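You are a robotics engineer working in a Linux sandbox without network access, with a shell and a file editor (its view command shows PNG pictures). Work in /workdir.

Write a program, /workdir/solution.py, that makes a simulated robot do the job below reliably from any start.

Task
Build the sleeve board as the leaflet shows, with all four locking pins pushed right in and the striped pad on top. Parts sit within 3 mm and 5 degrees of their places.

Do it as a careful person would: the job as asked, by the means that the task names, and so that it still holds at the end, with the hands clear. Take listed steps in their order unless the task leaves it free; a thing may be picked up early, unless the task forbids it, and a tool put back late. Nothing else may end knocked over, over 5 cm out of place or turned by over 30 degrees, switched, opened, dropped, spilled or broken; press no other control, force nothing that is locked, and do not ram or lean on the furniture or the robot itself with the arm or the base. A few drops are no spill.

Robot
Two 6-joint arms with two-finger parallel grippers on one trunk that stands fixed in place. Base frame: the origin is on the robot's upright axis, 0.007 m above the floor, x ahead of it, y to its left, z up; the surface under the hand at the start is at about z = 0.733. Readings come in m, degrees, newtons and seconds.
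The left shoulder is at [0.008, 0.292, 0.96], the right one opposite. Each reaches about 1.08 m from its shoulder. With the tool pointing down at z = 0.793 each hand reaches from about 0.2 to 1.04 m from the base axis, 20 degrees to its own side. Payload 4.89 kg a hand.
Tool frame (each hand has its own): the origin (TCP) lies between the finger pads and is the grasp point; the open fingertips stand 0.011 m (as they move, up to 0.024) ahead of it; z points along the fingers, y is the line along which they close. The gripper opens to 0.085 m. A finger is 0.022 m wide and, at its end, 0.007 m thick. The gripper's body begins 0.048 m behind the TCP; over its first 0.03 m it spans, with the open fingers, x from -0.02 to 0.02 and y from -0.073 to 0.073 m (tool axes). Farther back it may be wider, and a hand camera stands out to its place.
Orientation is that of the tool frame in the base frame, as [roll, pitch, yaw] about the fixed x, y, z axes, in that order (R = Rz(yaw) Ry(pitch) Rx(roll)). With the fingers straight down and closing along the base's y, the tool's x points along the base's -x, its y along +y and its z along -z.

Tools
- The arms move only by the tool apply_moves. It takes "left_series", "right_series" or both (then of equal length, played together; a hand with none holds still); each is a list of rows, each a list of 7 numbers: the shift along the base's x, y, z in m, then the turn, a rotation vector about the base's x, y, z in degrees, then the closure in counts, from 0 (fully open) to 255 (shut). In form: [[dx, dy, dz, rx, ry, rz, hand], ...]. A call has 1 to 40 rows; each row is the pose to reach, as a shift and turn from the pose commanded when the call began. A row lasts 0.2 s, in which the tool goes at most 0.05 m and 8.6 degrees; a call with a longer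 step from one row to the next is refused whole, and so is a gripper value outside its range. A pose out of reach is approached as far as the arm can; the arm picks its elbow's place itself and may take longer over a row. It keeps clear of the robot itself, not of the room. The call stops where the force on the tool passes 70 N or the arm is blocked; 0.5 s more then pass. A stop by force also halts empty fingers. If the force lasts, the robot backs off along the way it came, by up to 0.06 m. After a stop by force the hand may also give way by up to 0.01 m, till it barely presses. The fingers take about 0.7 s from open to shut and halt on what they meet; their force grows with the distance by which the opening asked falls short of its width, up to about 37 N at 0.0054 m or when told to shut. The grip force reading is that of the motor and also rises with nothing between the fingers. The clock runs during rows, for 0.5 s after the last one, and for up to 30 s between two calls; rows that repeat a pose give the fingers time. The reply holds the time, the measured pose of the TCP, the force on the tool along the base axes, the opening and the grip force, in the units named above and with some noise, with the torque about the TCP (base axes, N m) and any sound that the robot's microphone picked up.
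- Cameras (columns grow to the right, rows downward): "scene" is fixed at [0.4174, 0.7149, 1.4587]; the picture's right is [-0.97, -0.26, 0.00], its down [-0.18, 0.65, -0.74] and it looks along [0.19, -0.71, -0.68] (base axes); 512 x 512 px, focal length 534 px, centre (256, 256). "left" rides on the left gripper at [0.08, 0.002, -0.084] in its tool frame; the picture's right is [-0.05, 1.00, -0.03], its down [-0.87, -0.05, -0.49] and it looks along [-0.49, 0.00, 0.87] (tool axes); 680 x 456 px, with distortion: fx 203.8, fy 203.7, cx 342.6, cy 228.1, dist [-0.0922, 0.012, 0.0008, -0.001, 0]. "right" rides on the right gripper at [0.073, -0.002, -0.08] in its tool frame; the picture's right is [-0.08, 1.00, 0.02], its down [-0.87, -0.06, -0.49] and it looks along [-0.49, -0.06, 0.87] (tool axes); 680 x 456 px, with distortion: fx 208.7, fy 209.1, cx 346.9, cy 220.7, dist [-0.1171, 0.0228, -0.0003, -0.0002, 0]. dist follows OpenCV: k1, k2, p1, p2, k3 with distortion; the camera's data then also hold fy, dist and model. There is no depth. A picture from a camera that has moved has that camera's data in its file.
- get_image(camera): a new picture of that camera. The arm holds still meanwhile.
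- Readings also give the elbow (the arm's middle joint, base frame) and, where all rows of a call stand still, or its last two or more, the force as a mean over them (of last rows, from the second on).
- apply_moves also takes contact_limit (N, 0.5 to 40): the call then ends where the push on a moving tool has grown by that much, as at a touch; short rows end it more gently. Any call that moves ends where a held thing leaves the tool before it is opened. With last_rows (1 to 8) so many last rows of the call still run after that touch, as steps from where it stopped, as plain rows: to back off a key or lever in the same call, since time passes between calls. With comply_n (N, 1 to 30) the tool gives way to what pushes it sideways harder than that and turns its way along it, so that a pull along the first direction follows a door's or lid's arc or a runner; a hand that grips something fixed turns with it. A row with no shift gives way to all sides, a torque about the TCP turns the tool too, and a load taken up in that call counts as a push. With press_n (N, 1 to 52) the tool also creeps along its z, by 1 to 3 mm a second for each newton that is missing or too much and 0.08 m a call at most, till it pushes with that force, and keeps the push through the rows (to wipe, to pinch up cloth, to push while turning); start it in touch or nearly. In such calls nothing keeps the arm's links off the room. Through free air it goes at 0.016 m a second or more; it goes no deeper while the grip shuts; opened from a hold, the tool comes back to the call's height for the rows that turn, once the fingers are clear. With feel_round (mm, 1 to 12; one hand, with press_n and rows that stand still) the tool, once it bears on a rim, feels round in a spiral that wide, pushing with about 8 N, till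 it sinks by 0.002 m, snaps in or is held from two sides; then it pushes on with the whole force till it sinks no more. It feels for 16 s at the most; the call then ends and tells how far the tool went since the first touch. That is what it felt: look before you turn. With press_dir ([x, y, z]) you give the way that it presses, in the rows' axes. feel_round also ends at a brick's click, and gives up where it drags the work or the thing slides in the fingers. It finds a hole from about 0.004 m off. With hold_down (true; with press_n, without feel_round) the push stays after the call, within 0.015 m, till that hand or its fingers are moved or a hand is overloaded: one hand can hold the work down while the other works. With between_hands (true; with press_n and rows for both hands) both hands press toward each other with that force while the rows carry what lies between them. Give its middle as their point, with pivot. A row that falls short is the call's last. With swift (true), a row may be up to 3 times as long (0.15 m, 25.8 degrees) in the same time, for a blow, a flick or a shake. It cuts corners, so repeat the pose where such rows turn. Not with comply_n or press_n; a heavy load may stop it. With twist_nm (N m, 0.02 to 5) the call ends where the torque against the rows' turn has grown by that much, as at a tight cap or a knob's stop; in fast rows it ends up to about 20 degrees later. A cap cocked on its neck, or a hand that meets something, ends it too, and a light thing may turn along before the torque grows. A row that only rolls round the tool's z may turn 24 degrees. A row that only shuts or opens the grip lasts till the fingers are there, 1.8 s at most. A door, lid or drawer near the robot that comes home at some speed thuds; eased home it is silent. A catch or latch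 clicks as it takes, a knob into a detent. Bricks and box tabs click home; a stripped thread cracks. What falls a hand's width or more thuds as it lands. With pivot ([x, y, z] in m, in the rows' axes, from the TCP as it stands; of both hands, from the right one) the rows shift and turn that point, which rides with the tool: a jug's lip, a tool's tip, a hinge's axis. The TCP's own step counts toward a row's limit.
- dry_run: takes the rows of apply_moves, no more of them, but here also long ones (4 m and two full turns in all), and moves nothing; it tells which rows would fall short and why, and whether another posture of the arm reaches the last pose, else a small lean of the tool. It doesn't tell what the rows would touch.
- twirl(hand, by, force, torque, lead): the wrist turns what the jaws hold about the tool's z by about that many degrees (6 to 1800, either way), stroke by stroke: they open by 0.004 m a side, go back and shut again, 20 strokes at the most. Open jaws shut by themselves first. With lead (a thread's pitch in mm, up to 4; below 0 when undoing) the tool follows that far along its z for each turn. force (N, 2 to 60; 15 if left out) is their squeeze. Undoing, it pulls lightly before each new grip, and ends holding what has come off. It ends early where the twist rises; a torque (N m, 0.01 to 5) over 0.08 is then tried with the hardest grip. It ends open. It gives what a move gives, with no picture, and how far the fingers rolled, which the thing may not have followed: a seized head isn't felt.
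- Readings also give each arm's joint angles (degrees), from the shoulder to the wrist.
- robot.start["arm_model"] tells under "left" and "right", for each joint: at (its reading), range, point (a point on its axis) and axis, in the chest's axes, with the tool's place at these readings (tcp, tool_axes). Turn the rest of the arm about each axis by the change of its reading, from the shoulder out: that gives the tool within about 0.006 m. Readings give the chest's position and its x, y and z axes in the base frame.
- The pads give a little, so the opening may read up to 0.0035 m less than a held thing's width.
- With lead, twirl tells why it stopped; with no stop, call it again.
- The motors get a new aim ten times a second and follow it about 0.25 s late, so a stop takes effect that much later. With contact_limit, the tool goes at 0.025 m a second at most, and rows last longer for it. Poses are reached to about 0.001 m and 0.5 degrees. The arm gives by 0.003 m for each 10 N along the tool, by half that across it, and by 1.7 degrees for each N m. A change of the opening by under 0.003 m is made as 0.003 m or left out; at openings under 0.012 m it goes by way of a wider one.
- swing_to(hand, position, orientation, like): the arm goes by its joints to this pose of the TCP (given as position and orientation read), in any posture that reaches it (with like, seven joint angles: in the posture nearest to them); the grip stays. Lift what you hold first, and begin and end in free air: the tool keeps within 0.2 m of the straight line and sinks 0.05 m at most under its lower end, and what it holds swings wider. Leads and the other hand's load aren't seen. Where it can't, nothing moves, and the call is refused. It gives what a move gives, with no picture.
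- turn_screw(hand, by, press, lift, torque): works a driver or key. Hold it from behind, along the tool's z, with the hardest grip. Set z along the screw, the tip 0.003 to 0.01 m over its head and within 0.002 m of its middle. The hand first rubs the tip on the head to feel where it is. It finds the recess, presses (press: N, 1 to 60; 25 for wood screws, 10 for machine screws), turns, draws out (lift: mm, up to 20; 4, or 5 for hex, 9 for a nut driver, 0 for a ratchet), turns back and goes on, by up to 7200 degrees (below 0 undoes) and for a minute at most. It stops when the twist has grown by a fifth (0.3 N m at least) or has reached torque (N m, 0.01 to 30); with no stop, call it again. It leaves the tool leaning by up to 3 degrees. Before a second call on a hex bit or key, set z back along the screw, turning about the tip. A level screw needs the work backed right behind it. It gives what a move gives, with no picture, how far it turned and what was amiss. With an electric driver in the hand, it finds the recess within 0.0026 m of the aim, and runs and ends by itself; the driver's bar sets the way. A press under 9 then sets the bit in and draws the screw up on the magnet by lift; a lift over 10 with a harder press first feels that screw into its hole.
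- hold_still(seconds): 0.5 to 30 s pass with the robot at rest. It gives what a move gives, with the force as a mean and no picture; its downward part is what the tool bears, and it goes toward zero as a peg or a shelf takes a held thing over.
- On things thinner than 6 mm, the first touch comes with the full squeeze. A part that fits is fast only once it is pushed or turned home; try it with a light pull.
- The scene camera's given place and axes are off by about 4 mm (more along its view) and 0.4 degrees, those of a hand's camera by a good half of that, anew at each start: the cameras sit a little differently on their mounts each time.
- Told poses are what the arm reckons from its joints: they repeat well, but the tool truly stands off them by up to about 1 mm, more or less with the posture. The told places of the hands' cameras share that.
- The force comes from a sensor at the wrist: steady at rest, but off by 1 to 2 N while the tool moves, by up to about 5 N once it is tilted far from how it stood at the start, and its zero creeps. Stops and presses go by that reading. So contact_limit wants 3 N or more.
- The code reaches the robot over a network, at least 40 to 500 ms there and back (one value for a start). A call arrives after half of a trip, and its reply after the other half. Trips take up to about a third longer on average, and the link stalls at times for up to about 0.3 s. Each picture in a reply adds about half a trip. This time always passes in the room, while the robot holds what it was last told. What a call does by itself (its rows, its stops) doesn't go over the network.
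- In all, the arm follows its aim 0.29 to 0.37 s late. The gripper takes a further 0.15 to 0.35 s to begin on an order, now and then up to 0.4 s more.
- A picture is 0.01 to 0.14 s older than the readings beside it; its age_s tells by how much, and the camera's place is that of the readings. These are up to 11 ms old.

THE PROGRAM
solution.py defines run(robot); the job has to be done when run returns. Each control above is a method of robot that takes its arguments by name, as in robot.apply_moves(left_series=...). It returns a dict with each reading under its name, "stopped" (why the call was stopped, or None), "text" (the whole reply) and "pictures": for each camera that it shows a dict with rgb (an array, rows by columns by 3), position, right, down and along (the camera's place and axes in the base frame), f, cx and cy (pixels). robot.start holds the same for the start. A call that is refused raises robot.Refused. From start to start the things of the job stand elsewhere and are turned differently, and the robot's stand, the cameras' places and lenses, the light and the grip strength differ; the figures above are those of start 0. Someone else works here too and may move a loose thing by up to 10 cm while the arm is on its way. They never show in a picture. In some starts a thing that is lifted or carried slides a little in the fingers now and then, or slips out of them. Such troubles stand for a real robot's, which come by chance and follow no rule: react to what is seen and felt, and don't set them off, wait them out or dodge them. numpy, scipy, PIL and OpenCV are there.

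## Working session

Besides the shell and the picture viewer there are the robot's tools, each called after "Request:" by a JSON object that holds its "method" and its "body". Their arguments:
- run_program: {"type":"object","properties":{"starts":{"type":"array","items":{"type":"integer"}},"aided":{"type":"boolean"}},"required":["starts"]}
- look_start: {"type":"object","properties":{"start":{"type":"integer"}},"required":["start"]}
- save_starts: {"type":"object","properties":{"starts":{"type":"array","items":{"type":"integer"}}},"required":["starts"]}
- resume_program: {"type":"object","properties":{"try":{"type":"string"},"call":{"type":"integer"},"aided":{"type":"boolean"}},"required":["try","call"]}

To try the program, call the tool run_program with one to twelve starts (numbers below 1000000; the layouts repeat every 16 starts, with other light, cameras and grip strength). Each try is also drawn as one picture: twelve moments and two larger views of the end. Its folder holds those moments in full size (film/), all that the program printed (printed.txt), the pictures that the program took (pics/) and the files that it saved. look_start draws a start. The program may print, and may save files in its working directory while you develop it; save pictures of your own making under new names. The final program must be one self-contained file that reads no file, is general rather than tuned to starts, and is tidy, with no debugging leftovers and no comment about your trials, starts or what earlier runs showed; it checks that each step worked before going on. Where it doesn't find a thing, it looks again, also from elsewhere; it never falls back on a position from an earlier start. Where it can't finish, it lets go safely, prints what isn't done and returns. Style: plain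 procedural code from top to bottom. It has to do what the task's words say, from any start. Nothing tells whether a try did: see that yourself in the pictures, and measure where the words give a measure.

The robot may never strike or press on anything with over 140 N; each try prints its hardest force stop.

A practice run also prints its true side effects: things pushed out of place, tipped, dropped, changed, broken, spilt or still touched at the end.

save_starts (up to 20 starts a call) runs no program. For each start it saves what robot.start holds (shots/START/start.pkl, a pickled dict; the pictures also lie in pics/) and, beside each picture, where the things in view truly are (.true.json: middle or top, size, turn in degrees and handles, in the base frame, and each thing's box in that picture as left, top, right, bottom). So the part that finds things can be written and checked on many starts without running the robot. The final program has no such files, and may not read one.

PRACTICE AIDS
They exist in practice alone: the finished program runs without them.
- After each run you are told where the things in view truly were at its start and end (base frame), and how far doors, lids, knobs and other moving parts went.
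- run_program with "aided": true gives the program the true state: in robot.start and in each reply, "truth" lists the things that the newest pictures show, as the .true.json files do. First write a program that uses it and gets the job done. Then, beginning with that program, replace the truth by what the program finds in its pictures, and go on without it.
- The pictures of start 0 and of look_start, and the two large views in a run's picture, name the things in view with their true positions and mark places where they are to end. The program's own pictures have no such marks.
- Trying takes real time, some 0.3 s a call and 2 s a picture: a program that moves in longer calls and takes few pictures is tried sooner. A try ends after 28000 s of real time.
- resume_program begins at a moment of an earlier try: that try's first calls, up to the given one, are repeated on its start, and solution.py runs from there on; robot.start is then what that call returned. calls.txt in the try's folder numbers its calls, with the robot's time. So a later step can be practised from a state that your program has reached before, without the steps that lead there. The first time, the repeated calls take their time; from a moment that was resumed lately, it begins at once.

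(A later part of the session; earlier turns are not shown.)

```bash
cd /workdir; cat src/85_mount.py src/90_run.py; cat dev/make.py
```

```text
# ---------------------------------------------------------------- putting parts in

def take(job, name, plan):
    """Looks at the part once more, grips it and lifts it."""
    hand, grip, width = plan["hand"], plan["grip"], plan["width"]
    thing = job["things"][name]
    round_it, over_it = can_take(job, hand, name, thing["T"] @ grip, width)
    go_past(job, hand, backed_off(thing["T"] @ grip, 0.045), over_it)
    flat = frame(middle_of(job, name), turn(Z, heading(thing["T"][:, 0])))
    sliding = freedom([name], flat, (0.0002 if name == "pad" else 0.005, 0.005, 0), (0, 0, 4))
    found_again = name in job["lost"] and np.linalg.norm(job["lost"][name] - middle_of(job, name)) < 0.004
    if not refit(job, [take_view(job, hand)], sliding) and not found_again:
        lose(job, name)
        raise Setback(f"{name} isn't where it was")
    go_straight(job, hand, backed_off(thing["T"] @ grip, 0.03), width=round_it)
    if go_straight(job, hand, thing["T"] @ grip, contact_limit=8):
        go_straight(job, hand, backed_off(job["aim"][hand], 0.001))
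    if apart(job["aim"][hand], thing["T"] @ grip)[0] < 0.004:
        set_opening(job, hand, 0)
    say('   width', width, opening(job, hand), tool_force(job, hand))  # DEV
    if abs(opening(job, hand) - width + 0.0005) > 0.004:
        lose(job, name)
        let_go(job, hand)
        raise Setback(f"the fingers missed {name}")
    gripping = job["taken at"] = job["aim"][hand]
    job["load"][hand] = (name, inverse(gripping) @ thing["T"])
    if go_straight(job, hand, shifted(gripping, 0.03 * Z), contact_limit=8):
        go_straight(job, hand, gripping, contact_limit=12)
        let_go(job, hand)
        lose(job, name)
        raise Setback(f"{name} is caught on something")


def put_pose(job, name, plan):
    """The tool pose that has the held part where the plan puts it, and the way along which it goes in."""
    goal, way = (plan["spot"], -0.001 * Z) if "spot" in plan else goal_of(job, name)
    return goal @ plan["spin"] @ inverse(job["load"][plan["hand"]][1]), way


def line_up(job, name, plan):
    """Brings the part before its place, and measures both with the cameras of both hands."""
    hand, other = plan["hand"], other_hand(plan["hand"])
    for _ in range(3):
        put, way = put_pose(job, name, plan)
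        go_past(job, hand, shifted(put, -way - 0.02 * unit(way)))
        tool = tool_pose(job, hand)
        sides = tool[:3, 1], -tool[:3, 1]
        target = middle_of(job, name) + 0.02 * unit(way)
        views = look_from(job, other, viewpoints(job, other, target, 0.2, sides, [name]), 1)
        views.append(take_view(job, hand))
        expected = job["things"][name]["T"]
        regripped = name in job["lost"] and abs(opening(job, hand) - plan["width"]) < 0.002
        if not (refit_held(job, views, hand) or regripped):
            raise Setback(f"{name} doesn't lie in the fingers as it should")
        if name in PINS and np.less(apart(expected, job["things"][name]["T"]), (0.005, 3)).all():
            job["things"][name]["T"] = between(expected, job["things"][name]["T"], 0.5)
        job["load"][hand] = (name, inverse(tool) @ job["things"][name]["T"])
        if "spot" not in plan and not refit(job, views, resting(job, work(job), 0.004, 2)):
            look_for_work(job)
        before, (put, way) = put, put_pose(job, name, plan)
        _check(job, name, 'base')  # DEV
        if room_for_hand(job, hand, shifted(put, -0.5 * way * (name in TIGHT)), opening(job, hand), [name]) < -0.002:
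            raise Setback(f"{name} has slid too far in the fingers")
        if apart(before, put)[0] < 0.008 and apart(before, put)[1] < 4:
            break
    if go_straight(job, hand, shifted(put, -way - 0.004 * unit(way)), contact_limit=8):
        raise Setback(f"{name} met something before its place")


def bear_on(job, hand, poses, hold):
    """Presses shut fingertips down at the first of the poses that it gets to; tells how high they stay."""
    for T in itertools.islice(poses, 8):
        if go(job, hand, shifted(T, 0.03 * Z), 0):
            go_straight(job, hand, shifted(T, 0.003 * Z), contact_limit=5)
            press(job, hand, straight_down(job, hand), 50, 6 if hold else 12, hold_down=hold)
            say('   bear', hand, tool_force(job, hand), (tool_pose(job, hand) - T)[2, 3] * 1000, angle_between(T[:3, 2], -Z))  # DEV
            if tool_force(job, hand)[2] > 20:
                return tool_pose(job, hand)[2, 3] - T[2, 3]
            break
    job["hindered"].append(hand)
    raise Setback(f"the {hand} hand couldn't bear on the work")


def brace(job, hand, pin, other_poses):
    """Braces the work for a hard push on this pin, from behind if it can; tells how hard that may be."""
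    way = goal_of(job, pin)[1]
    for T in itertools.islice(bracing_poses(job, hand, pin, other_poses), 8):
        behind = shifted(T, 0.003 * unit(way))
        if go(job, hand, backed_off(behind, 0.03), BRACE_WIDTH) and not go_straight(job, hand, behind, contact_limit=5):
            go_straight(job, hand, T)
            say('   brace', hand, tool_force(job, hand), (inverse(job['things']['base']['T']) @ T)[:3, 2:].T.ravel() * 100)  # DEV
            return 40
    bear_on(job, hand, holding_poses(job, hand, pin, other_poses), hold=True)
    return 20


def lift_off(job, hand, aside=0):
    ease_off(job, hand)
    go_straight(job, hand, shifted(job["aim"][hand], 0.03 * Z + aside))


def push_home(job, name, plan):
    """Pushes the part in, feeling round for the hole where it meets a rim; tells if it is in."""
    hand = plan["hand"]
    put, way = put_pose(job, name, plan)
    inward, depth = unit(way), np.linalg.norm(way)

    def left():
        R = job['things']['base']['T'][:3, :3]  # DEV
        if job.get('_n') != len(REC.log): say('   at', (tool_pose(job, hand) - put)[:3, 3] @ R * 1000, 'F', tool_force(job, hand) @ R, list(REC.log[-1][1])[1:], (job['reading']['stopped'] or '').split('): ')[-1][:40])  # DEV
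        job['_n'] = len(REC.log)  # DEV
        return (put - tool_pose(job, hand))[:3, 3] @ inward

    push(job, hand, (left() + 0.009) * inward, 9)
    if name in TIGHT:
        press(job, hand, straight_down(job, hand), 28, 8)
        ease_off(job, hand)
    entered = depth - (0.006 if name in PINS else 0.003)
    for reach in (3, 6):
        if left() > entered:
            press(job, hand, inward, 28 if name in TIGHT else 10, 2, feel_round=reach)
            ease_off(job, hand)
    if name in TIGHT or left() > entered:
        return left() < entered
    for limit, near_enough in ((12, 0.001), (15, 0.003)):
        if left() > near_enough:
            push(job, hand, (left() + 0.012) * inward, limit)
    if left() > 0.003:
        limit = 22
        if name in PINS:
            lift_off(job, other_hand(hand))
            limit = brace(job, other_hand(hand), name, [tool_pose(job, hand), put])
        push(job, hand, (left() + 0.016) * inward, limit)
        left()  # DEV
        ease_off(job, hand)
    return left() < (0.03 if name in PINS else 0.005)


def let_go(job, hand):
    job["load"].pop(hand, None)
    width = min(opening(job, hand) + 0.014, FULL_OPENING)
    set_opening(job, hand, width)
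    go_straight(job, hand, backed_off(job["aim"][hand], 0.045), width=max(width, 0.045))


def set_down(job, name, plan):
    """Lowers the held part on to the table and lets go of it."""
    if not push(job, plan["hand"], -0.035 * Z, 4):
        raise Setback(f"{name} didn't reach the table")
    job["things"][name]["T"] = plan["spot"]
    let_go(job, plan["hand"])


def put_in(job, name, plan):
    """Puts the held part into its place and lets go of it."""
    hand, other = plan["hand"], other_hand(plan["hand"])
    for _ in range(3):
        line_up(job, name, plan)
        put, way = put_pose(job, name, plan)
        if name in PINS:
            bear_on(job, other, holding_poses(job, other, name, [tool_pose(job, hand), put]), hold=True)
        went_in = push_home(job, name, plan)
        if went_in:
            job["things"][name]["T"] = goal_of(job, name)[0]
            job["built"].append(name)
            let_go(job, hand)
        else:
            out = ((put - tool_pose(job, hand))[:3, 3] - way) @ unit(way) - 0.015
            push(job, hand, out * unit(way), 35)
        if name in PINS:
            lift_off(job, other, 0.006 * unit(way))
        if went_in:
            return
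    raise Setback(f"{name} didn't go in")


def standing_out(job, views, name):
    """How far a part that was put in stands out of its place; None if the views don't show it there."""
    thing, others = job["things"][name], [other for other in work(job) if other != name]
    if not refit(job, views, resting(job, work(job), 0.003, 1)):
        return None
    goal, way = goal_of(job, name)
    poses = [shifted(goal, -out * unit(way)) for out in np.arange(0, np.linalg.norm(way), 0.001)]
    scores = edge_scores(job, views, thing["kind"], poses, 1.5)
    results = []
    for thing["T"] in (goal, poses[scores.argmax()]):
        fit(job, views, [freedom([name], frame(R=swing(Z + 0.001 * X, way)), (0.0003, 0.0003, 0.003), 0),
                         resting(job, others, 0.002, 1)], (4, 3, 2))
        out = (goal_of(job, name)[0] - thing["T"])[:3, 3] @ unit(way)
        results.append((likeness(job, views, name, coloured_share=0.3) - 0.1 * len(results), out))
    thing["T"] = goal_of(job, name)[0]
    quality, out = max(results)
    say('   out', name, (np.array(results) * (100, 1000)).ravel()); _check(job, name)  # DEV
    return out if quality > 0.5 else None


def press_home(job, name):
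    """Presses a part right down with the fingertips; tells how far it still stands out at each spot."""
    top = ARM_LEVEL + BOARD + BOARD * (name == "pad") + DOWEL_HALF * (name in DOWELS)
    heights = []
    for x in {"pad": DOWEL_HOLES, "arm": DOWEL_HOLES[:1]}.get(name, [seat(job, name)[0][0, 3] / job["scale"]]):
        spot = place(job["things"]["base"]["T"], (x, 0, top))
        hand = min(HANDS, key=lambda hand: np.linalg.norm(tool_pose(job, hand)[:3, 3] - spot) + job["hindered"].count(hand))
        park(job, other_hand(hand))
        heights.append(bear_on(job, hand, bearing_poses(job, hand, [(0, x, top)]), hold=False))
        lift_off(job, hand)
    return heights


def push_pin_home(job, name, out):
    """Pushes a pin that stands out by so much right in with the shut fingertips."""
    goal, way = goal_of(job, name)
    job["things"][name]["T"] = shifted(goal, -out * unit(way))
    stroke = (out + 0.03) * unit(way)
    options = [(cost + strain(job, hand, T), hand, T)
               for (cost, grip, _), spin, hand in itertools.product(grips(job, name), spins(name), HANDS)
               for T in [shifted(goal, -stroke) @ spin @ grip]
               if T[2, 2] < -0.3 and room_for_hand(job, hand, T, 0) > 0.001]
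    if not options:
        raise Setback(f"no hand can get at {name}")
    _, hand, T = min(options, key=lambda option: option[0])
    go_past(job, hand, backed_off(T, 0.04), 0)
    go_straight(job, hand, T, contact_limit=8)
    other = other_hand(hand)
    push(job, hand, stroke - 0.003 * unit(way), brace(job, other, name, [T, shifted(T, stroke - 0.017 * unit(way))]))
    say('   pushed', (tool_pose(job, hand) - T)[:3, 3] @ unit(way) * 1000 - out * 1000 - 13, tool_force(job, hand), tool_force(job, other))  # DEV
    job["things"][name]["T"] = goal
    ease_off(job, hand)
    go_straight(job, hand, backed_off(T, 0.04), width=0.045)
    lift_off(job, other, 0.006 * unit(way))


def side_views(job, name):
    """Views of a part's place from two sides, a little different each time."""
    spot = goal_of(job, name)[0][:3, 3]
    sides = np.array([(1.2, -0.5, 1), (-1.2, -0.5, 1)] if name in PINS else [(0, 1.5, 1), (0, -1.5, 1)])
    views = []
    for side in (sides + job["chance"].uniform(-0.3, 0.3, (2, 3))) @ job["things"]["base"]["T"][:3, :3].T:
        for hand in sorted(HANDS, key=lambda hand: np.linalg.norm(job["shoulder"][hand] - spot - 0.1 * side)):
            park(job, other_hand(hand))
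            seen = look_from(job, hand, viewpoints(job, hand, spot, 0.2, [side], [name]), 1)
            views += seen
            if seen:
                break
    return views


def secure(job, name):
    """Checks that a part which was put in is there, and gets it right home."""
    for tries in range(4):
        out = None if tries else standing_out(job, [take_view(job, hand) for hand in HANDS], name)
        if out is None or out > 0.002:
            views = side_views(job, name)
            if not refit(job, views, resting(job, [other for other in work(job) if other != name])):
                look_for_work(job)
            out = standing_out(job, views, name)
        if out is None:
            job["built"].remove(name)
            lose(job, name)
            look_for(job, name)
            raise Setback(f"{name} isn't in its place")
        gaps = press_home(job, name) if name in TIGHT or (out > 0.002 and name not in PINS) else [out]
        if max(gaps) < 0.002:
            job["secured"].append(name)
            return
        if name in PINS:
            push_pin_home(job, name, out)
        elif min(gaps) > (0.009 if name in TIGHT else 0.004):
            job["built"].remove(name)
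            move_things(job, [name], frame(np.mean(gaps) * Z))
            raise Setback(f"{name} sits on the rim of its place")


def free_hands(job):
    """After a setback: stops pressing, and lays down what a hand still holds."""
    for hand in HANDS:
        if np.linalg.norm(tool_force(job, hand)) > 12:
            lift_off(job, hand)
    for hand, (name, in_hand) in list(job["load"].items()):
        held = [(0, hand, inverse(in_hand), opening(job, hand))]
        places = (put_pose(job, name, plan)[0] for lie in LIES[job["things"][name]["kind"]]
                  for plan in moves_to_table(job, name, held, lie, above=0.008))
        for T in [*itertools.islice(places, 4), job["taken at"]]:
            over = shifted(T, 0.03 * Z)
            park(job, other_hand(hand), [over, tool_pose(job, hand)])
            if go(job, hand, over):
                break
        push(job, hand, -0.3 * Z, 4)
        let_go(job, hand)
        lose(job, name)


def mount(job, name):
    """One try at a part: puts it in, or else lays it or what is in its way so that the next try can."""
    if name not in job["things"]:
        goal, way = goal_of(job, name)
        if name in job["lost"] and np.linalg.norm(np.cross(job["lost"][name] - goal[:3, 3], unit(way))) < 0.01:
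            job["things"][name] = dict(kind=name.split()[0], T=goal)
            job["built"].append(name)
            return
        look_for(job, name)
    for other in job["lost"].keys() - job["things"].keys() if job["setbacks"] < 4 else ():
        look_for(job, other)
    plan = plan_mount(job, name, ways_in(job, name))
    if plan:
        say('  plan', plan['hand'], plan['grip'][:3, 2]); _check(job, name)  # DEV
        take(job, name, plan)
        put_in(job, name, plan)
        return
    for moved in filter(None, (blocker(job, name), name)):
        plan = plan_move(job, moved)
        if plan:
            say('  move', moved, plan['hand'], plan['grip'][:3, 2], plan['spot'][:3, 3] * 1000); _check(job, moved)  # DEV
            take(job, moved, plan)
            line_up(job, moved, plan)
            set_down(job, moved, plan)
            return
    lose(job, name)
    job["hindered"] = []
    raise Setback(f"no hand can take {name}")


# ---------------------------------------------------------------- the job

def attempt(job, step, *arguments):
    """Runs a step with both hands free; tells whether it was done, and prints a setback."""
    try:
        free_hands(job)
        return step(job, *arguments)
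    except (Setback, job["robot"].Refused) as setback:
        print(setback)
        job["setbacks"] += 1
        say('SETBACK', setback)  # DEV
        return False


def add_part(job, name):
    if name not in job["built"]:
        mount(job, name)
    if name in job["built"]:
        if name in job["secured"]: return True  # DEV
        secure(job, name)
    return name in job["built"]


def build(job):
    """Puts the parts in, in the leaflet's order, with several tries for each."""
    for name in ORDER:
        job.update(hindered=[], setbacks=0)
        if not any(attempt(job, add_part, name) for _ in range(10)):
            return


def withdraw(job):
    return all([park(job, hand, width=FULL_OPENING) for hand in HANDS])


def run(robot):
    start = robot.start
    job = dict(robot=robot, reading=start, table=0.74, scale=1.0, bare=False, bounds=OWN_SPACE,
               things={}, lost={}, load={}, built=["base"], secured=[], hindered=[], calibrated=set(),
               chance=np.random.default_rng(0), setbacks=0,
               mount={hand: np.zeros(6) for hand in HANDS},
               closure={hand: 0 for hand in HANDS},
               shoulder={hand: np.add(start["arm_model"][hand]["point"][0], start["chest position"])
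                         for hand in HANDS})
    job["aim"] = {hand: tool_pose(job, hand) for hand in HANDS}
    if any(attempt(job, survey) for _ in range(2)):
        say(job['table'], job['scale'], {h: m * 1000 for h, m in job['mount'].items()}, 'missing', set(ORDER) - set(job['things']))  # DEV
        build(job)
    if not any(attempt(job, withdraw) for _ in range(3)):
        print("the hands couldn't be taken clear")
    undone = [name for name in ORDER if name not in job["secured"]]
    print("not done, or not seen to be home: " + ", ".join(undone) if undone else "the sleeve board is built")
"""make.py [final] | [extra.py ...] [run call]  -> solution.py"""
import sys,glob,pickle,base64
a=sys.argv[1:]
src=''.join(open(f).read() for f in sorted(glob.glob('/workdir/src/*.py')))
if a==['final']: open('/workdir/solution.py','w').write(''.join(l for l in src.splitlines(True) if not l.rstrip().endswith('# DEV')).rstrip()+'\n'); sys.exit()
while a and a[0].endswith('.py'): src+=open('/workdir/dev/'+a.pop(0)).read()
first,state=0,''
if a:
    d=sorted(glob.glob('/workdir/runs/'+a[0]+'*'))[-1]; first=int(a[1]); tag,blob=pickle.load(open(d+'/snaps.pkl','rb'))['snaps'][first]; state=base64.b64encode(blob).decode(); print(d,tag)
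src+=f'\n_FIRST={first}\n_STATE={state!r}\n_TRACES={open("/workdir/dev/traces.py").read()!r}\n'+open('/workdir/dev/harness.py').read()
compile(src,'s','exec'); open('/workdir/solution.py','w').write(src)
```

```bash
cd /workdir; cat src/60_moves.py src/70_survey.py
```

```text
# ---------------------------------------------------------------- moving

@functools.cache
def hand_points(millimetres):
    """Points all over the hand, its camera and its cable box, at this opening."""
    pieces = hand_pieces(millimetres / 1000) + HAND_EXTRAS
    blend = box(*[np.linspace(0, 1, 4)] * 3)
    weights = np.prod(abs(blend[:, None] - box((0, 1), (0, 1), (0, 1))), axis=2)
    return np.vstack([weights @ piece for piece in pieces])


def link_points(links):
    return (links[:, :1] + np.linspace(0, 1, 6)[:, None] * (links[:, 1:] - links[:, :1])).reshape(-1, 3)


def arm_points(job, hand, T, width):
    """Balls, as middles and radii, that make up an arm with its tool at T."""
    reached = posture(job, hand, T)
    points = place(T, hand_points(round(width * 1000))[::3])
    if not reached:
        return points, np.zeros(len(points))
    return np.vstack([points, link_points(reached[1])]), np.r_[np.zeros(len(points)), LINK_RADII]


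def room_around(job, points, ignore, radii=0.0):
    """The least distance of the points from the table's clutter and from the things."""
    clutter = on_map(job["clutter"], points)
    room = np.where(clutter > 0, 0.6 * (points[:, 2] - job["table"] - clutter) - radii, 1).min()
    room = min(room, (np.maximum(points[:, 0] - TRUNK_FRONT, points[:, 2] - TRUNK_TOP) - radii).min() - 0.005,
               (np.minimum(points - job["bounds"][0], job["bounds"][1] - points)[:, :2].min(1) - radii).min())
    low, high = points.min(0), points.max(0)
    for name, thing in job["things"].items():
        middle = thing["T"][:3, 3]
        near = np.linalg.norm(middle - middle.clip(low, high)) < SHAPES[thing["kind"]]["radius"] + 0.05
        if near and name not in ignore:
            grazing = 0.0022 * (name == "rest")
            room = min(room, (distance_to(job, thing, points) - radii).min() + grazing)
    return room


def room_between_arms(job, hand, T, width, other_T, other_width):
    a, a_radii = arm_points(job, hand, T, width)
    b, b_radii = arm_points(job, other_hand(hand), other_T, other_width)
    return (cdist(a, b) - a_radii[:, None] - b_radii).min()


def room_for_hand(job, hand, T, width, ignore=()):
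    """How much room hand and arm have at this pose; -1 if it is out of reach."""
    reached = posture(job, hand, T)
    if not reached:
        return -1
    points, links = place(T, hand_points(round(width * 1000))), link_points(reached[1])
    room = min(points[:, 2].min(), (links[:, 2] - LINK_RADII).min() - 0.01) - job["table"]
    if room < -0.003:
        return room
    return min(room, room_around(job, points, ignore), room_around(job, links, ignore, LINK_RADII + 0.005))


def room_for_thing(job, name, T, ignore=()):
    points = place(T, SHAPES[job["things"][name]["kind"]]["points"][::2] * job["scale"])
    return room_around(job, points, (name, *ignore))


def room_for_load(job, name, T):
    """How much room a carried part has, with more needed below it in case it slides down in the fingers."""
    lowest = corners_of(job, dict(job["things"][name], T=T))[:, 2].min() - job["table"]
    as_held, slid = (min(room_for_thing(job, name, shifted(T, -sag * Z)), lowest - sag) for sag in (0, 0.015))
    return min(as_held, max(slid, 0.3 * as_held))


def leg(start, goal, whole_turns=0, pace=1.0, turn_rate=7.8):
    """Poses from start to goal, two to a row, with a gentle start and end."""
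    quaternion = Rotation.from_matrix(goal[:3, :3] @ start[:3, :3].T).as_quat(canonical=True)
    yaw = 2 * np.degrees(np.arctan2(quaternion[2], quaternion[3])) + 360 * whole_turns
    tip = rotvec(turn(Z, -yaw) @ goal[:3, :3] @ start[:3, :3].T)
    way = goal[:3, 3] - start[:3, 3]
    rows = max(np.linalg.norm(way) / 0.046, np.hypot(yaw, np.linalg.norm(tip)) / turn_rate) / pace
    count = 2 * int(np.ceil(rows + 1))
    speeds = np.minimum(np.minimum(np.arange(count), np.arange(count)[::-1]) + 1, 3)
    return [frame(start[:3, 3] + t * way, turn(Z, t * yaw) @ turn(tip, t) @ start[:3, :3])
            for t in np.cumsum(speeds) / speeds.sum()]


def followable(job, hand, poses):
    postures = [posture(job, hand, T) for T in poses]
    return all(postures) and abs(np.diff([joints for joints, _ in postures], axis=0)).max() < 40


def room_on_way(job, hand, T, width, load=None, alone=False):
    """How much room an arm and its load (name, pose in the hand) have, also from the other arm unless alone."""
    rooms, other = [room_for_hand(job, hand, T, width, load[:1] if load else ())], other_hand(hand)
    other_state = tool_pose(job, other), opening(job, other)
    if load:
        rooms.append(room_for_load(job, load[0], T @ load[1]))
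    if not alone:
        rooms.append(room_between_arms(job, hand, T, width, *other_state))
    if load and not alone:
        points, radii = arm_points(job, other, *other_state)
        rooms.append((distance_to(job, dict(job["things"][load[0]], T=T @ load[1]), points) - radii).min() - 0.01)
    return min(rooms)


def arch(job, hand, room, start, goal, widths, speeds):
    """The lowest clear way up from start, across, and down to goal; None if there is none."""
    def raised(T, height, drawn_in):
        inward = unit((job["shoulder"][hand] - T[:3, 3]) * (1, 1, 0))
        return shifted(T, Z * max(height - T[2, 3], 0) + drawn_in * inward)

    ends = [(T[:3, 3], room(T, width) - 0.002) for T, width in ((start, widths[0]), (goal, max(widths)))]

    def clear(poses, i):
        margin = min([0.015] + [free + 0.1 * np.linalg.norm(poses[i][:3, 3] - p) for p, free in ends])
        return room(poses[i], widths[0] if i < 0.6 * len(poses) else max(widths)) > margin

    heights = [0, *(max(start[2, 3], goal[2, 3]) + np.array([0, 0.04, 0.09, 0.15, 0.22]))]
    for drawn_in, height, turns in itertools.product((0, 0.05, 0.12, -0.08, 0.2), heights, (0, 1, -1)):
        up, over = raised(start, height, drawn_in), raised(goal, height, drawn_in)
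        poses = []
        for a, b, whole in ((start, up, 0), (up, over, turns), (over, goal, 0)):
            if a is up or not np.allclose(a, b):
                poses += leg(a, b, whole, *speeds)
        scattered = sorted(range(len(poses)), key=lambda i: 2 * i % 5)
        if followable(job, hand, poses) and all(clear(poses, i) for i in scattered):
            return poses
    return None


def way_out(room, T, width):
    """A pose in the open that can be reached straight from T; T itself if that isn't cramped."""
    def merit(step):
        rooms = np.minimum([room(shifted(T, share * step), width) for share in (0.1, 0.25, 0.5, 0.75, 1)], 0.016)
        return 3 * rooms.min() + rooms[-1] - 0.01 * np.linalg.norm(step)

    if room(T, width) > 0.015:
        return T
    ways = unit([*box((-1, 0, 1), (-1, 0, 1), (0, 1)), -T[:3, 2]])
    return shifted(T, max([*(0.03 * ways), *(0.11 * ways)], key=merit))


def route(job, hand, start, goal, widths, load=None, alone=False):
    """A clear way to the goal, or to where a straight last step leads to it; the fingers go from one width to the other."""
    room = functools.partial(room_on_way, job, hand, load=load, alone=alone)
    speeds = (0.7, 4 if load[0] in ("arm", "pad") else 7.8) if load else ()
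    poses = room(goal, max(widths)) > 0 and arch(job, hand, room, start, goal, widths, speeds)
    if not poses and room(goal, widths[1]) > -0.001:
        out, back = way_out(room, start, widths[0]), way_out(room, goal, widths[1])
        poses = (out is not start or back is not goal) and arch(job, hand, room, out, back, widths, speeds)
        poses = poses and leg(start, out, pace=0.5) + poses
    return poses


def closure(width):
    return float(np.clip(255 * (1 - width / FULL_OPENING), 0, 255))


def play(job, hand, poses, width=None, **options):
    """Sends the poses as rows, the last third with the fingers at width; tells why it stopped, if so."""
    closures = np.full(len(poses), float(job["closure"][hand]))
    if width is not None:
        closures[2 * len(poses) // 3:] = closure(width)
    for first in range(0, len(poses), 40):
        aim, batch = job["aim"][hand], poses[first:first + 40]
        rows = [[*(T[:3, 3] - aim[:3, 3]), *rotvec(T[:3, :3] @ aim[:3, :3].T), fingers]
                for T, fingers in zip(batch, closures[first:])]
        job["reading"] = job["robot"].apply_moves(**{hand + "_series": np.array(rows).tolist()}, **options)
        job["closure"][hand] = rows[-1][6]
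        stopped, now = job["reading"]["stopped"], tool_pose(job, hand)
        astray = apart(batch[-1], now)[0] > 0.002 and np.linalg.norm(tool_force(job, hand)) < 5
        job["aim"][hand] = now if stopped or astray or "press_n" in options else batch[-1]
        if hand in job["load"]:
            name, in_hand = job["load"][hand]
            job["things"][name]["T"] = now @ in_hand
            if opening(job, hand) < 0.003 or "left the tool" in (stopped or ""):
                del job["load"][hand]
                lose(job, name)
                raise Setback(f"{name} slipped out of the fingers")
        if stopped:
            break
    return stopped


def set_opening(job, hand, width):
    play(job, hand, [job["aim"][hand]], width)


def go_straight(job, hand, goal, pace=0.5, **options):
    return play(job, hand, leg(job["aim"][hand], goal, pace=pace)[1::2] + [goal], **options)


def go(job, hand, goal, width=None):
    """Moves to the goal by a clear way and sets the fingers to width as it arrives; tells if it got there."""
    widths = opening(job, hand), opening(job, hand) if width is None else width
    poses = route(job, hand, job["aim"][hand], goal, widths, job["load"].get(hand))
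    if not poses or play(job, hand, poses[1::2] + poses[-1:], width):
        return False
    if apart(poses[-1], goal)[0] > 0.001:
        go_straight(job, hand, goal, contact_limit=8)
    job["aim"][hand] = between(job["aim"][hand], tool_pose(job, hand), 0.5)
    return apart(tool_pose(job, hand), goal)[0] < 0.005


def homes(job, hand, other_poses):
    """Poses in which a hand is out of the way, with their room from the other hand's poses; the best first."""
    poses = [frame((x, side_of(hand) * y, job["table"] + z), pointing())
             for x, y, z in ((0.36, 0.42, 0.30), (0.52, 0.46, 0.40), (0.36, 0.46, 0.60), (0.68, 0.46, 0.45))]
    rooms = [min([0.06] + [room_between_arms(job, hand, home, FULL_OPENING, T, FULL_OPENING) for T in other_poses])
             for home in poses]
    return sorted(zip(rooms, poses), key=lambda option: -option[0])


def park(job, hand, other_poses=(), width=None):
    return any((apart(tool_pose(job, hand), home)[0] < 0.03 and width is None) or go(job, hand, home, width)
               for _, home in homes(job, hand, other_poses))


def go_past(job, hand, goal, width=None):
    """Like go, but sends the other arm home if that is in the way."""
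    other, poses = other_hand(hand), [goal, tool_pose(job, hand)]
    if room_between_arms(job, hand, goal, FULL_OPENING, tool_pose(job, other), opening(job, other)) < 0.05:
        park(job, other, poses)
    if not (go(job, hand, goal, width) or (park(job, other, poses) and go(job, hand, goal, width))):
        job["hindered"].append(hand)
        raise Setback(f"the {hand} hand found no way")


def push(job, hand, way, limit):
    """Moves slowly along the way till the push has grown by the limit; tells whether it has."""
    shares = np.linspace(0, 1, 2 + int(np.linalg.norm(way) / 0.002))[1:]
    return bool(play(job, hand, [shifted(job["aim"][hand], share * way) for share in shares], contact_limit=limit))


def press(job, hand, direction, force, rows, **options):
    play(job, hand, [job["aim"][hand]] * rows, press_n=force, press_dir=unit(direction).tolist(), **options)


def ease_off(job, hand):
    """Backs off till the tool hardly presses."""
    for _ in range(4):
        force = tool_force(job, hand)
        if np.linalg.norm(force) > 6:
            go_straight(job, hand, shifted(job["aim"][hand], force * (0.00015, 0.00015, 0.0004)))
            job["aim"][hand] = tool_pose(job, hand)


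def straight_down(job, hand):
    """The direction in which to press so that the arm, as it gives, pushes straight down."""
    return -Z - 0.11 * unit((tool_pose(job, hand)[:3, 3] - job["shoulder"][hand]) * (1, 1, 0))


# ---------------------------------------------------------------- looking round

CAMERA_PLACE, CAMERA_AIM = np.array([0.078, 0, -0.083]), unit([-0.3, 0, 0.954])


def viewpoint(target, distance, yaw, lean):
    """The tool pose whose camera has the target in the clear part of its picture."""
    R = pointing(yaw, lean)
    return frame(target - R @ (CAMERA_PLACE + distance * CAMERA_AIM), R)


def in_sight(job, hand, eye, target, ignore):
    """Whether neither the other arm nor a thing stands between this hand's camera and the target."""
    distances = np.arange(0.02, np.linalg.norm(eye - target), 0.008)
    line = target + distances[:, None] * unit(eye - target)
    other = other_hand(hand)
    points, radii = arm_points(job, other, tool_pose(job, other), opening(job, other))
    return room_around(job, line, ignore, np.minimum(0.15 * distances, 0.012)) > 0 and (cdist(line, points) - radii).min() > 0.01


def viewpoints(job, hand, target, distance, sides=(), ignore=()):
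    """Poses that show the target, best from one of these sides and near where the hand is."""
    options = []
    for yaw, lean, farther in itertools.product(range(0, 360, 20), (-10, 10, 30, 45), (0, 0.06, 0.14)):
        T = viewpoint(target, distance + farther, yaw, lean)
        shift, angle = apart(tool_pose(job, hand), T)
        askew = min((angle_between(place(T, CAMERA_PLACE) - target, side) for side in sides), default=0)
        options.append((askew + 150 * farther + 20 * shift + 0.1 * angle, T))
    other = other_hand(hand)
    for _, T in sorted(options, key=lambda option: option[0]):
        if (posture(job, hand, T) and in_sight(job, hand, place(T, CAMERA_PLACE), target, ignore)
                and room_between_arms(job, hand, T, FULL_OPENING, tool_pose(job, other), opening(job, other)) > 0.04):
            yield T


def look_from(job, hand, poses, count=99):
    """Views from the first so many of these poses that the hand can get to."""
    views = []
    for T in itertools.islice((T for T in poses if room_for_hand(job, hand, T, FULL_OPENING) > 0.02), 10):
        if go(job, hand, T, FULL_OPENING):
            views.append(take_view(job, hand))
            if len(views) == count:
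                break
    return views


def table_front(job):
    return AREA[0, 0] + MAP_CELL * np.argmax(job["bare"].mean(1) > 0.25)


def sweep(job, hand, variant=0):
    """Views of this hand's half of the table from above; each variant looks from other places."""
    if other_hand(hand) not in job["load"]:
        park(job, other_hand(hand))
    side, poses = side_of(hand), []
    for ahead, aside, yaw in ((0.12, 0.10, -10), (0.34, 0.13, -35), (0.36, 0.42, 20), (0.16, 0.42, -50), (0.04, 0.3, 0)):
        x = table_front(job) + ahead + 0.05 * np.sin(2.0 * variant)
        y = side * (aside + 0.06 * np.sin(4.0 * variant))
        spot = (np.clip(x, 0.33, 0.85), y, job["table"] + 0.30)
        leaning = [frame(spot, pointing(side * yaw + 50 * np.sin(variant), lean)) for lean in (0, 10, 20)]
        poses += [T for T in leaning if posture(job, hand, T)][:1]
    return look_from(job, hand, poses)


def calibration_views(job, hand):
    """Views of the base board's nearer half from well different sides."""
    park(job, other_hand(hand))
    ends = place(job["things"]["base"]["T"], [(-0.09, 0, BASE_TOP), (0.09, 0, BASE_TOP)])
    target = max(ends, key=lambda end: side_of(hand) * end[1])
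    views = []
    for yaw, leans in ((0, (35, 25)), (80, (-35, -25, -10)), (20, (-10, 0, 10)), (-80, (35, 25, 10))):
        poses = [viewpoint(target, distance, side_of(hand) * yaw, lean)
                 for lean in leans for distance in (0.24, 0.30, 0.36)]
        views += look_from(job, hand, [T for T in poses if T[2, 3] > job["table"] + 0.17], 1)
    return views


def survey(job):
    """Finds the table and all parts, and calibrates the hands' cameras on them."""
    job.update(things={}, tints={}, bare=False)
    views = [take_view(job, hand) for hand in HANDS]
    map_table(job, views)
    job["clutter"] *= 0
    for variant in range(3):
        views += sweep(job, "right", variant) + sweep(job, "left", variant)
        if find_base(job, views):
            break
    else:
        raise Setback("the base board is nowhere to be seen")
    for name in ("holder", "arm", "rest", "post"):
        find(job, views, name)
    views += calibration_views(job, "left") + calibration_views(job, "right")
    for spans in ((10, 8, 6, 4), (3, 2, 2)):
        trusted = [name for name in job["things"] if name == "base" or likeness(job, views, name) > 0.65]
        fit(job, views, [resting(job, [name]) for name in trusted], spans, calibrate=True)
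        fit(job, views, [resting(job, [name]) for name in job["things"]], (4, 3))
    job["calibrated"] = set(HANDS)
    for view in views:
        interpret(job, view)
    names = ("holder", "arm", "rest", "pad", "knee", "post", *PINS, *DOWELS)
    for variant in range(3):
        views += sweep(job, "right", variant) + sweep(job, "left", variant) if variant else []
        for name in names:
            if name not in job["things"] or likeness(job, views, name) < 0.7:
                find(job, views, name)
        job["bare"] = False
        map_table(job, views)
        if job["things"].keys() >= set(names):
            break
    corners = np.vstack([corners_of(job, thing) for thing in job["things"].values()])
    reach = np.vstack([OWN_SPACE, corners + (0.28, 0.21, 0), corners - (0, 0.21, 0)])
    job["bounds"] = reach.min(0), reach.max(0)
    job["workplace"] = covered_by(np.vstack([corners + step for step in (0.04 * X, -X, 0.04 * Y, -0.04 * Y)]))
    return True


def free_hands_of(job):
    return [hand for hand in HANDS if hand not in job["load"]]


def views_round(job, spot):
    """Views of a spot on the table from three sides."""
    spot = np.r_[spot[:2], job["table"] + 0.02]
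    hand = min(free_hands_of(job), key=lambda hand: np.linalg.norm(job["shoulder"][hand] - spot))
    if other_hand(hand) not in job["load"]:
        park(job, other_hand(hand))
    views = []
    for yaw in (70, 180, 290):
        poses = viewpoints(job, hand, spot, 0.27, [turn(Z, yaw) @ (X + 1.5 * Z)], list(job["things"]))
        views += look_from(job, hand, (T for T in poses if T[2, 3] > job["table"] + 0.17), 1)
    return views


def more_views(job, spot):
    """Ever wider sets of views: round the spot, if there is one, then all over the table."""
    views = []
    if spot is not None:
        views += views_round(job, spot)
        yield views
    for variant in range(3):
        yield views + [view for hand in free_hands_of(job) for view in sweep(job, hand, variant)]


def refresh(job, views):
    """Brings up to date the things that these views show to have moved."""
    refit(job, views, resting(job, work(job)))
    for name, thing in list(job["things"].items()):
        close = views_of(job, views, thing)
        if name not in job["built"] and len(close) > 1 and likeness(job, close, name) < 0.5:
            find(job, views, name, fallen=True)
            job["things"].setdefault(name, thing)
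            say('   refreshed', name, diff(thing['T'], job['things'][name]['T'])); _check(job, name)  # DEV


def look_for(job, name):
    """Finds a part anew."""
    for views in more_views(job, job["lost"].get(name)):
        refresh(job, views)
        if find(job, views, name, fallen=True):
            _check(job, name)  # DEV
            return map_table(job, views)
    raise Setback(f"{name} is nowhere to be seen")


def look_for_work(job):
    """Finds the base board anew, with all that is built on it."""
    built = {name: job["things"][name] for name in job["built"]}
    for views in more_views(job, built["base"]["T"][:3, 3]):
        for name in built:
            del job["things"][name]
        found = find(job, views, "base") and job["things"]["base"]["T"]
        job["things"].update(built)
        for yaw in (0, 180) if found is not False else ():
            move_things(job, built, found @ frame(R=turn(Z, yaw)) @ inverse(built["base"]["T"]))
            if refit(job, views, resting(job, work(job))) and likeness(job, views, *built) > 0.7:
                return
    raise Setback("the base board is nowhere to be seen")
```

```bash
cd /workdir; cat dev/harness.py; cat dev/exp5.py; cat dev/tr; python3 dev/make.py
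```

```text
# ---- dev harness (not part of the final program)
import pickle as _pickle, time as _time, zlib as _zlib, base64 as _b64
np.set_printoptions(precision=1, suppress=True, linewidth=200)
class _Rec:
    def __init__(s, robot):
        s._r = robot; s.start = robot.start; s.Refused = robot.Refused; s.log = [('start', {}, s._strip(robot.start))]; s.truth = robot.start.get('truth')
    def _strip(s, r):
        r = dict(r); r['pictures'] = {k: {a: b for a, b in v.items() if a != 'rgb'} for k, v in r.get('pictures', {}).items()}; return r
    def __getattr__(s, name):
        def call(**kw):
            try:
                r = getattr(s._r, name)(**kw)
            except s._r.Refused as e:
                s.log.append((name, kw, {'refused': str(e)})); print('REFUSED', name, e); raise
            s.log.append((name, kw, s._strip(r))); s.truth = r.get('truth', s.truth)
            return r
        return call
_SNAPS = {}; _LINES = []
def say(*a):
    _LINES.append('%d ' % (_FIRST + len(REC.log) - 1) + ' '.join('%.4g' % x if isinstance(x, float) else str(x) for x in a))
def diff(A, B):
    D = inverse(A) @ B
    return '%s %s' % (D[:3, 3] * 1000, rotvec(D[:3, :3]))
def _snap(job, tag):
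    _SNAPS[_FIRST + len(REC.log) - 1] = (tag, _zlib.compress(_pickle.dumps({k: v for k, v in job.items() if k not in ('robot', 'reading')})))
def _trace(fname, snap=False):
    inner = globals().get(fname)
    if not inner: return
    def outer(job, *a, **k):
        short = [x for x in a if isinstance(x, (str, int))]
        if snap: _snap(job, (fname, *short)); say('>>', fname, *short)
        r = inner(job, *a, **k)
        say('  ', fname, *short, '->', r if isinstance(r, (bool, np.bool_, str, float, type(None))) else type(r).__name__)
        return r
    globals()[fname] = outer
exec(_TRACES)
_run = run
def run(robot):
    global REC
    REC = rec = _Rec(robot); t0 = _time.time(); c0 = _time.process_time()
    try:
        if _STATE:
            job = _pickle.loads(_zlib.decompress(_b64.b64decode(_STATE))); job.update(robot=rec, reading=rec.start)
            globals().get('resume', build)(job)
        else:
            _run(rec)
    finally:
        _pickle.dump(rec.log, open('rec.pkl', 'wb')); _pickle.dump(dict(first=_FIRST, snaps=_SNAPS, cases=_CASES), open('snaps.pkl', 'wb'))
        open('trace.txt', 'w').write('\n'.join(_LINES) + '\n')
        print('real %.0f s, cpu %.0f s' % (_time.time() - t0, _time.process_time() - c0))
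_KIND = {'base': 'base board', 'arm': 'arm board', 'pad': 'striped pad', 'post': 'straight post', 'knee': 'knee post', 'pin': 'locking pin', 'dowel': 'dowel', 'holder': 'post holder', 'rest': 'pin rest'}
def _check(job, *names):
    out = []
    for n in names:
        th = job['things'][n]; c = SHAPES[th['kind']]['corners']; mid = (c.min(0) + c.max(0)) / 2 - Z * .0015 * (n == 'base'); m = place(th['T'], mid * job['scale'])
        ts = [t for t in REC.truth or () if t['name'] == _KIND[th['kind']]]
        if ts:
            t = min(ts, key=lambda t: np.linalg.norm(m - t['centre'])); e = (m - t['centre']) * 1000
            if abs(e).max() > 1.6: out += [n, e, t['yaw'], t['tilt']]
    if out: say('   ERR', *out)


# dev only: forced drops
_P = dict(post=.35, knee=.35, pin=.2, arm=.35, dowel=.3, pad=.5)
_play, _rng, _seen, _look0 = play, [], set(), look_for
def play(job, hand, poses, width=None, **options):
    if not _rng: _rng.append(np.random.default_rng(int(job['shoulder']['left'][2] * 1e4 + job['reading']['left_position'][0] * 1e8)))
    name = job['load'].get(hand, [None])[0]
    if name and name not in _seen and not options and len(poses) > 8:
        _seen.add(name)
        if _rng[0].random() < _P[name.split()[0]]:
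            k = int(_rng[0].integers(2, min(len(poses) - 3, 12))); aim = job['aim'][hand]
            rows = [[*(T[:3, 3] - aim[:3, 3]), *rotvec(T[:3, :3] @ aim[:3, :3].T), 255 if i < k else closure(opening(job, hand) + .02)] for i, T in enumerate(poses[:k + 3])]
            job['reading'] = job['robot'].apply_moves(**{hand + '_series': np.array(rows).tolist()})
            job['closure'][hand] = rows[-1][6]; job['aim'][hand] = tool_pose(job, hand)
            say('FORCED DROP', name, k, len(poses), 'height', tool_pose(job, hand)[2, 3] - job['table'])
            return _play(job, hand, [job['aim'][hand]], 0)
    return _play(job, hand, poses, width, **options)
def look_for(job, name):
    try: return _look0(job, name)
    except Setback as e:
        if 'nowhere' in str(e): say(e); raise RuntimeError('gave up')
        raise
#!/bin/bash
cat $(ls -d /workdir/runs/$1* | tail -1)/trace.txt | sed 's/np.float64//g;s/array//g;s/the force on the tool changed by as much/CONTACT/;s/  */ /g' | cut -c1-170
```

Request:
{"method": "run_program", "body": {"starts": [109,110,111,120], "aided": true}}

```text
start 109: the program ran to its end; ended at 782 s after 297 calls; force stops 0; side effects: none; picture: runs/029_start109/film.png
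truly, at the start (base frame, m): base board middle [0.59, 0.043, 0.757], turned -97.0 degrees; straight post middle [0.482, 0.109, 0.811], turned -111.0 degrees; knee post middle [0.757, 0.394, 0.805], turned 76.0 degrees; arm board middle [0.827, 0.035, 0.755], turned 86.0 degrees; locking pin middle [0.642, -0.291, 0.763], turned -92.0 degrees; locking pin middle [0.641, -0.345, 0.763], turned -91.0 degrees; locking pin middle [0.639, -0.399, 0.763], turned -91.0 degrees; locking pin middle [0.638, -0.453, 0.763], turned -91.0 degrees; dowel middle [0.548, -0.41, 0.758], turned -51.0 degrees; dowel middle [0.799, -0.299, 0.758], turned 139.0 degrees; striped pad middle [0.729, 0.015, 0.755], turned -87.0 degrees; pin rest middle [0.641, -0.372, 0.755], turned -91.0 degrees; post holder middle [0.591, 0.378, 0.758], turned -103.0 degrees
truly, at the end (base frame, m): base board middle [0.591, 0.043, 0.757], turned -97.0 degrees; straight post middle [0.611, 0.198, 0.815], turned -98.0 degrees; knee post middle [0.594, 0.069, 0.815], turned -98.0 degrees; arm board middle [0.591, 0.043, 0.871], turned -98.0 degrees; locking pin middle [0.572, 0.11, 0.758], turned -97.0 degrees; locking pin middle [0.591, 0.108, 0.871], turned -97.0 degrees; locking pin middle [0.601, 0.199, 0.871], turned -97.0 degrees; locking pin middle [0.584, 0.201, 0.759], turned -97.0 degrees; striped pad middle [0.59, 0.043, 0.893], turned -98.0 degrees; post holder middle [0.591, 0.378, 0.758], turned -103.0 degrees; pin rest middle [0.641, -0.372, 0.755], turned -91.0 degrees
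pad slipped out of the fingers
the sleeve board is built
real 998 s, cpu 153 s

start 110: the program ran to its end; ended at 799 s after 314 calls; force stops 0; side effects: none; picture: runs/029_start110/film.png
truly, at the start (base frame, m): base board middle [0.671, -0.025, 0.758], turned -85.0 degrees; straight post middle [0.868, 0.291, 0.808], turned -173.0 degrees; knee post middle [0.546, 0.29, 0.762], turned 79.0 degrees; arm board middle [0.776, -0.016, 0.756], turned -86.0 degrees; locking pin middle [0.698, -0.292, 0.763], turned -83.0 degrees; locking pin middle [0.704, -0.342, 0.763], turned -83.0 degrees; locking pin middle [0.71, -0.392, 0.763], turned -83.0 degrees; locking pin middle [0.716, -0.441, 0.763], turned -83.0 degrees; dowel middle [0.875, -0.276, 0.759], turned -159.0 degrees; dowel middle [0.795, -0.459, 0.759], turned -90.0 degrees; striped pad middle [0.89, -0.043, 0.756], turned -86.0 degrees; pin rest middle [0.708, -0.367, 0.756], turned -83.0 degrees; post holder middle [0.72, 0.342, 0.759], turned -85.0 degrees
truly, at the end (base frame, m): base board middle [0.671, -0.024, 0.758], turned -85.0 degrees; straight post middle [0.659, 0.121, 0.812], turned 95.0 degrees; knee post middle [0.669, 0.0, 0.812], turned -85.0 degrees; arm board middle [0.671, -0.024, 0.864], turned -85.0 degrees; locking pin middle [0.634, 0.119, 0.76], turned -85.0 degrees; locking pin middle [0.659, 0.035, 0.865], turned -85.0 degrees; locking pin middle [0.65, 0.12, 0.864], turned -85.0 degrees; locking pin middle [0.641, 0.034, 0.759], turned -85.0 degrees; striped pad middle [0.67, -0.025, 0.884], turned -85.0 degrees
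knee slipped out of the fingers
the sleeve board is built
real 1026 s, cpu 180 s

start 111: the program ran to its end; ended at 805 s after 305 calls; force stops 0; side effects: none; picture: runs/029_start111/film.png
truly, at the start (base frame, m): base board middle [0.637, -0.029, 0.749], turned -105.0 degrees; straight post middle [0.87, 0.257, 0.8], turned -106.0 degrees; knee post middle [0.809, 0.4, 0.794], turned -12.0 degrees; arm board middle [0.835, -0.076, 0.747], turned -95.0 degrees; locking pin middle [0.687, -0.364, 0.754], turned -91.0 degrees; locking pin middle [0.685, -0.415, 0.754], turned -91.0 degrees; locking pin middle [0.684, -0.465, 0.754], turned -91.0 degrees; locking pin middle [0.683, -0.516, 0.754], turned -91.0 degrees; dowel middle [0.614, -0.265, 0.75], turned 93.0 degrees; dowel middle [0.827, -0.351, 0.75], turned 150.0 degrees; striped pad middle [0.733, -0.082, 0.747], turned -102.0 degrees; pin rest middle [0.686, -0.44, 0.747], turned -91.0 degrees; post holder middle [0.717, 0.288, 0.75], turned -98.0 degrees
truly, at the end (base frame, m): base board middle [0.636, -0.028, 0.749], turned -104.0 degrees; straight post middle [0.672, 0.115, 0.803], turned 75.0 degrees; knee post middle [0.642, -0.004, 0.803], turned -104.0 degrees; arm board middle [0.636, -0.027, 0.857], turned -105.0 degrees; locking pin middle [0.663, 0.117, 0.857], turned -104.0 degrees; locking pin middle [0.626, 0.038, 0.75], turned -104.0 degrees; locking pin middle [0.644, 0.034, 0.856], turned -103.0 degrees; locking pin middle [0.647, 0.121, 0.751], turned -104.0 degrees; striped pad middle [0.635, -0.027, 0.877], turned -105.0 degrees; pin rest middle [0.686, -0.442, 0.747], turned -92.0 degrees
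knee slipped out of the fingers
the sleeve board is built
real 1024 s, cpu 187 s

start 120: the program ran to its end; ended at 773 s after 292 calls; force stops 0; side effects: none; picture: runs/029_start120/film.png
truly, at the start (base frame, m): base board middle [0.558, 0.073, 0.752], turned 83.0 degrees; straight post middle [0.895, 0.312, 0.803], turned -12.0 degrees; knee post middle [0.46, 0.339, 0.797], turned -122.0 degrees; arm board middle [0.71, 0.066, 0.75], turned -80.0 degrees; locking pin middle [0.638, -0.266, 0.757], turned -74.0 degrees; locking pin middle [0.652, -0.314, 0.757], turned -74.0 degrees; locking pin middle [0.666, -0.363, 0.757], turned -74.0 degrees; locking pin middle [0.68, -0.412, 0.757], turned -74.0 degrees; dowel middle [0.878, -0.274, 0.753], turned 170.0 degrees; dowel middle [0.558, -0.207, 0.753], turned 121.0 degrees; striped pad middle [0.804, 0.056, 0.75], turned -87.0 degrees; pin rest middle [0.66, -0.339, 0.75], turned -74.0 degrees; post holder middle [0.647, 0.405, 0.753], turned 138.0 degrees
truly, at the end (base frame, m): base board middle [0.558, 0.073, 0.752], turned 83.0 degrees; straight post middle [0.541, -0.074, 0.806], turned -96.0 degrees; knee post middle [0.555, 0.048, 0.806], turned 83.0 degrees; arm board middle [0.557, 0.072, 0.86], turned 83.0 degrees; locking pin middle [0.55, -0.075, 0.86], turned 84.0 degrees; locking pin middle [0.558, 0.011, 0.86], turned 83.0 degrees; locking pin middle [0.576, 0.009, 0.753], turned 83.0 degrees; locking pin middle [0.566, -0.076, 0.754], turned 83.0 degrees; striped pad middle [0.557, 0.072, 0.88], turned 83.0 degrees; post holder middle [0.647, 0.405, 0.753], turned 138.0 degrees; pin rest middle [0.661, -0.339, 0.75], turned -75.0 degrees
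the sleeve board is built
real 995 s, cpu 151 s
```

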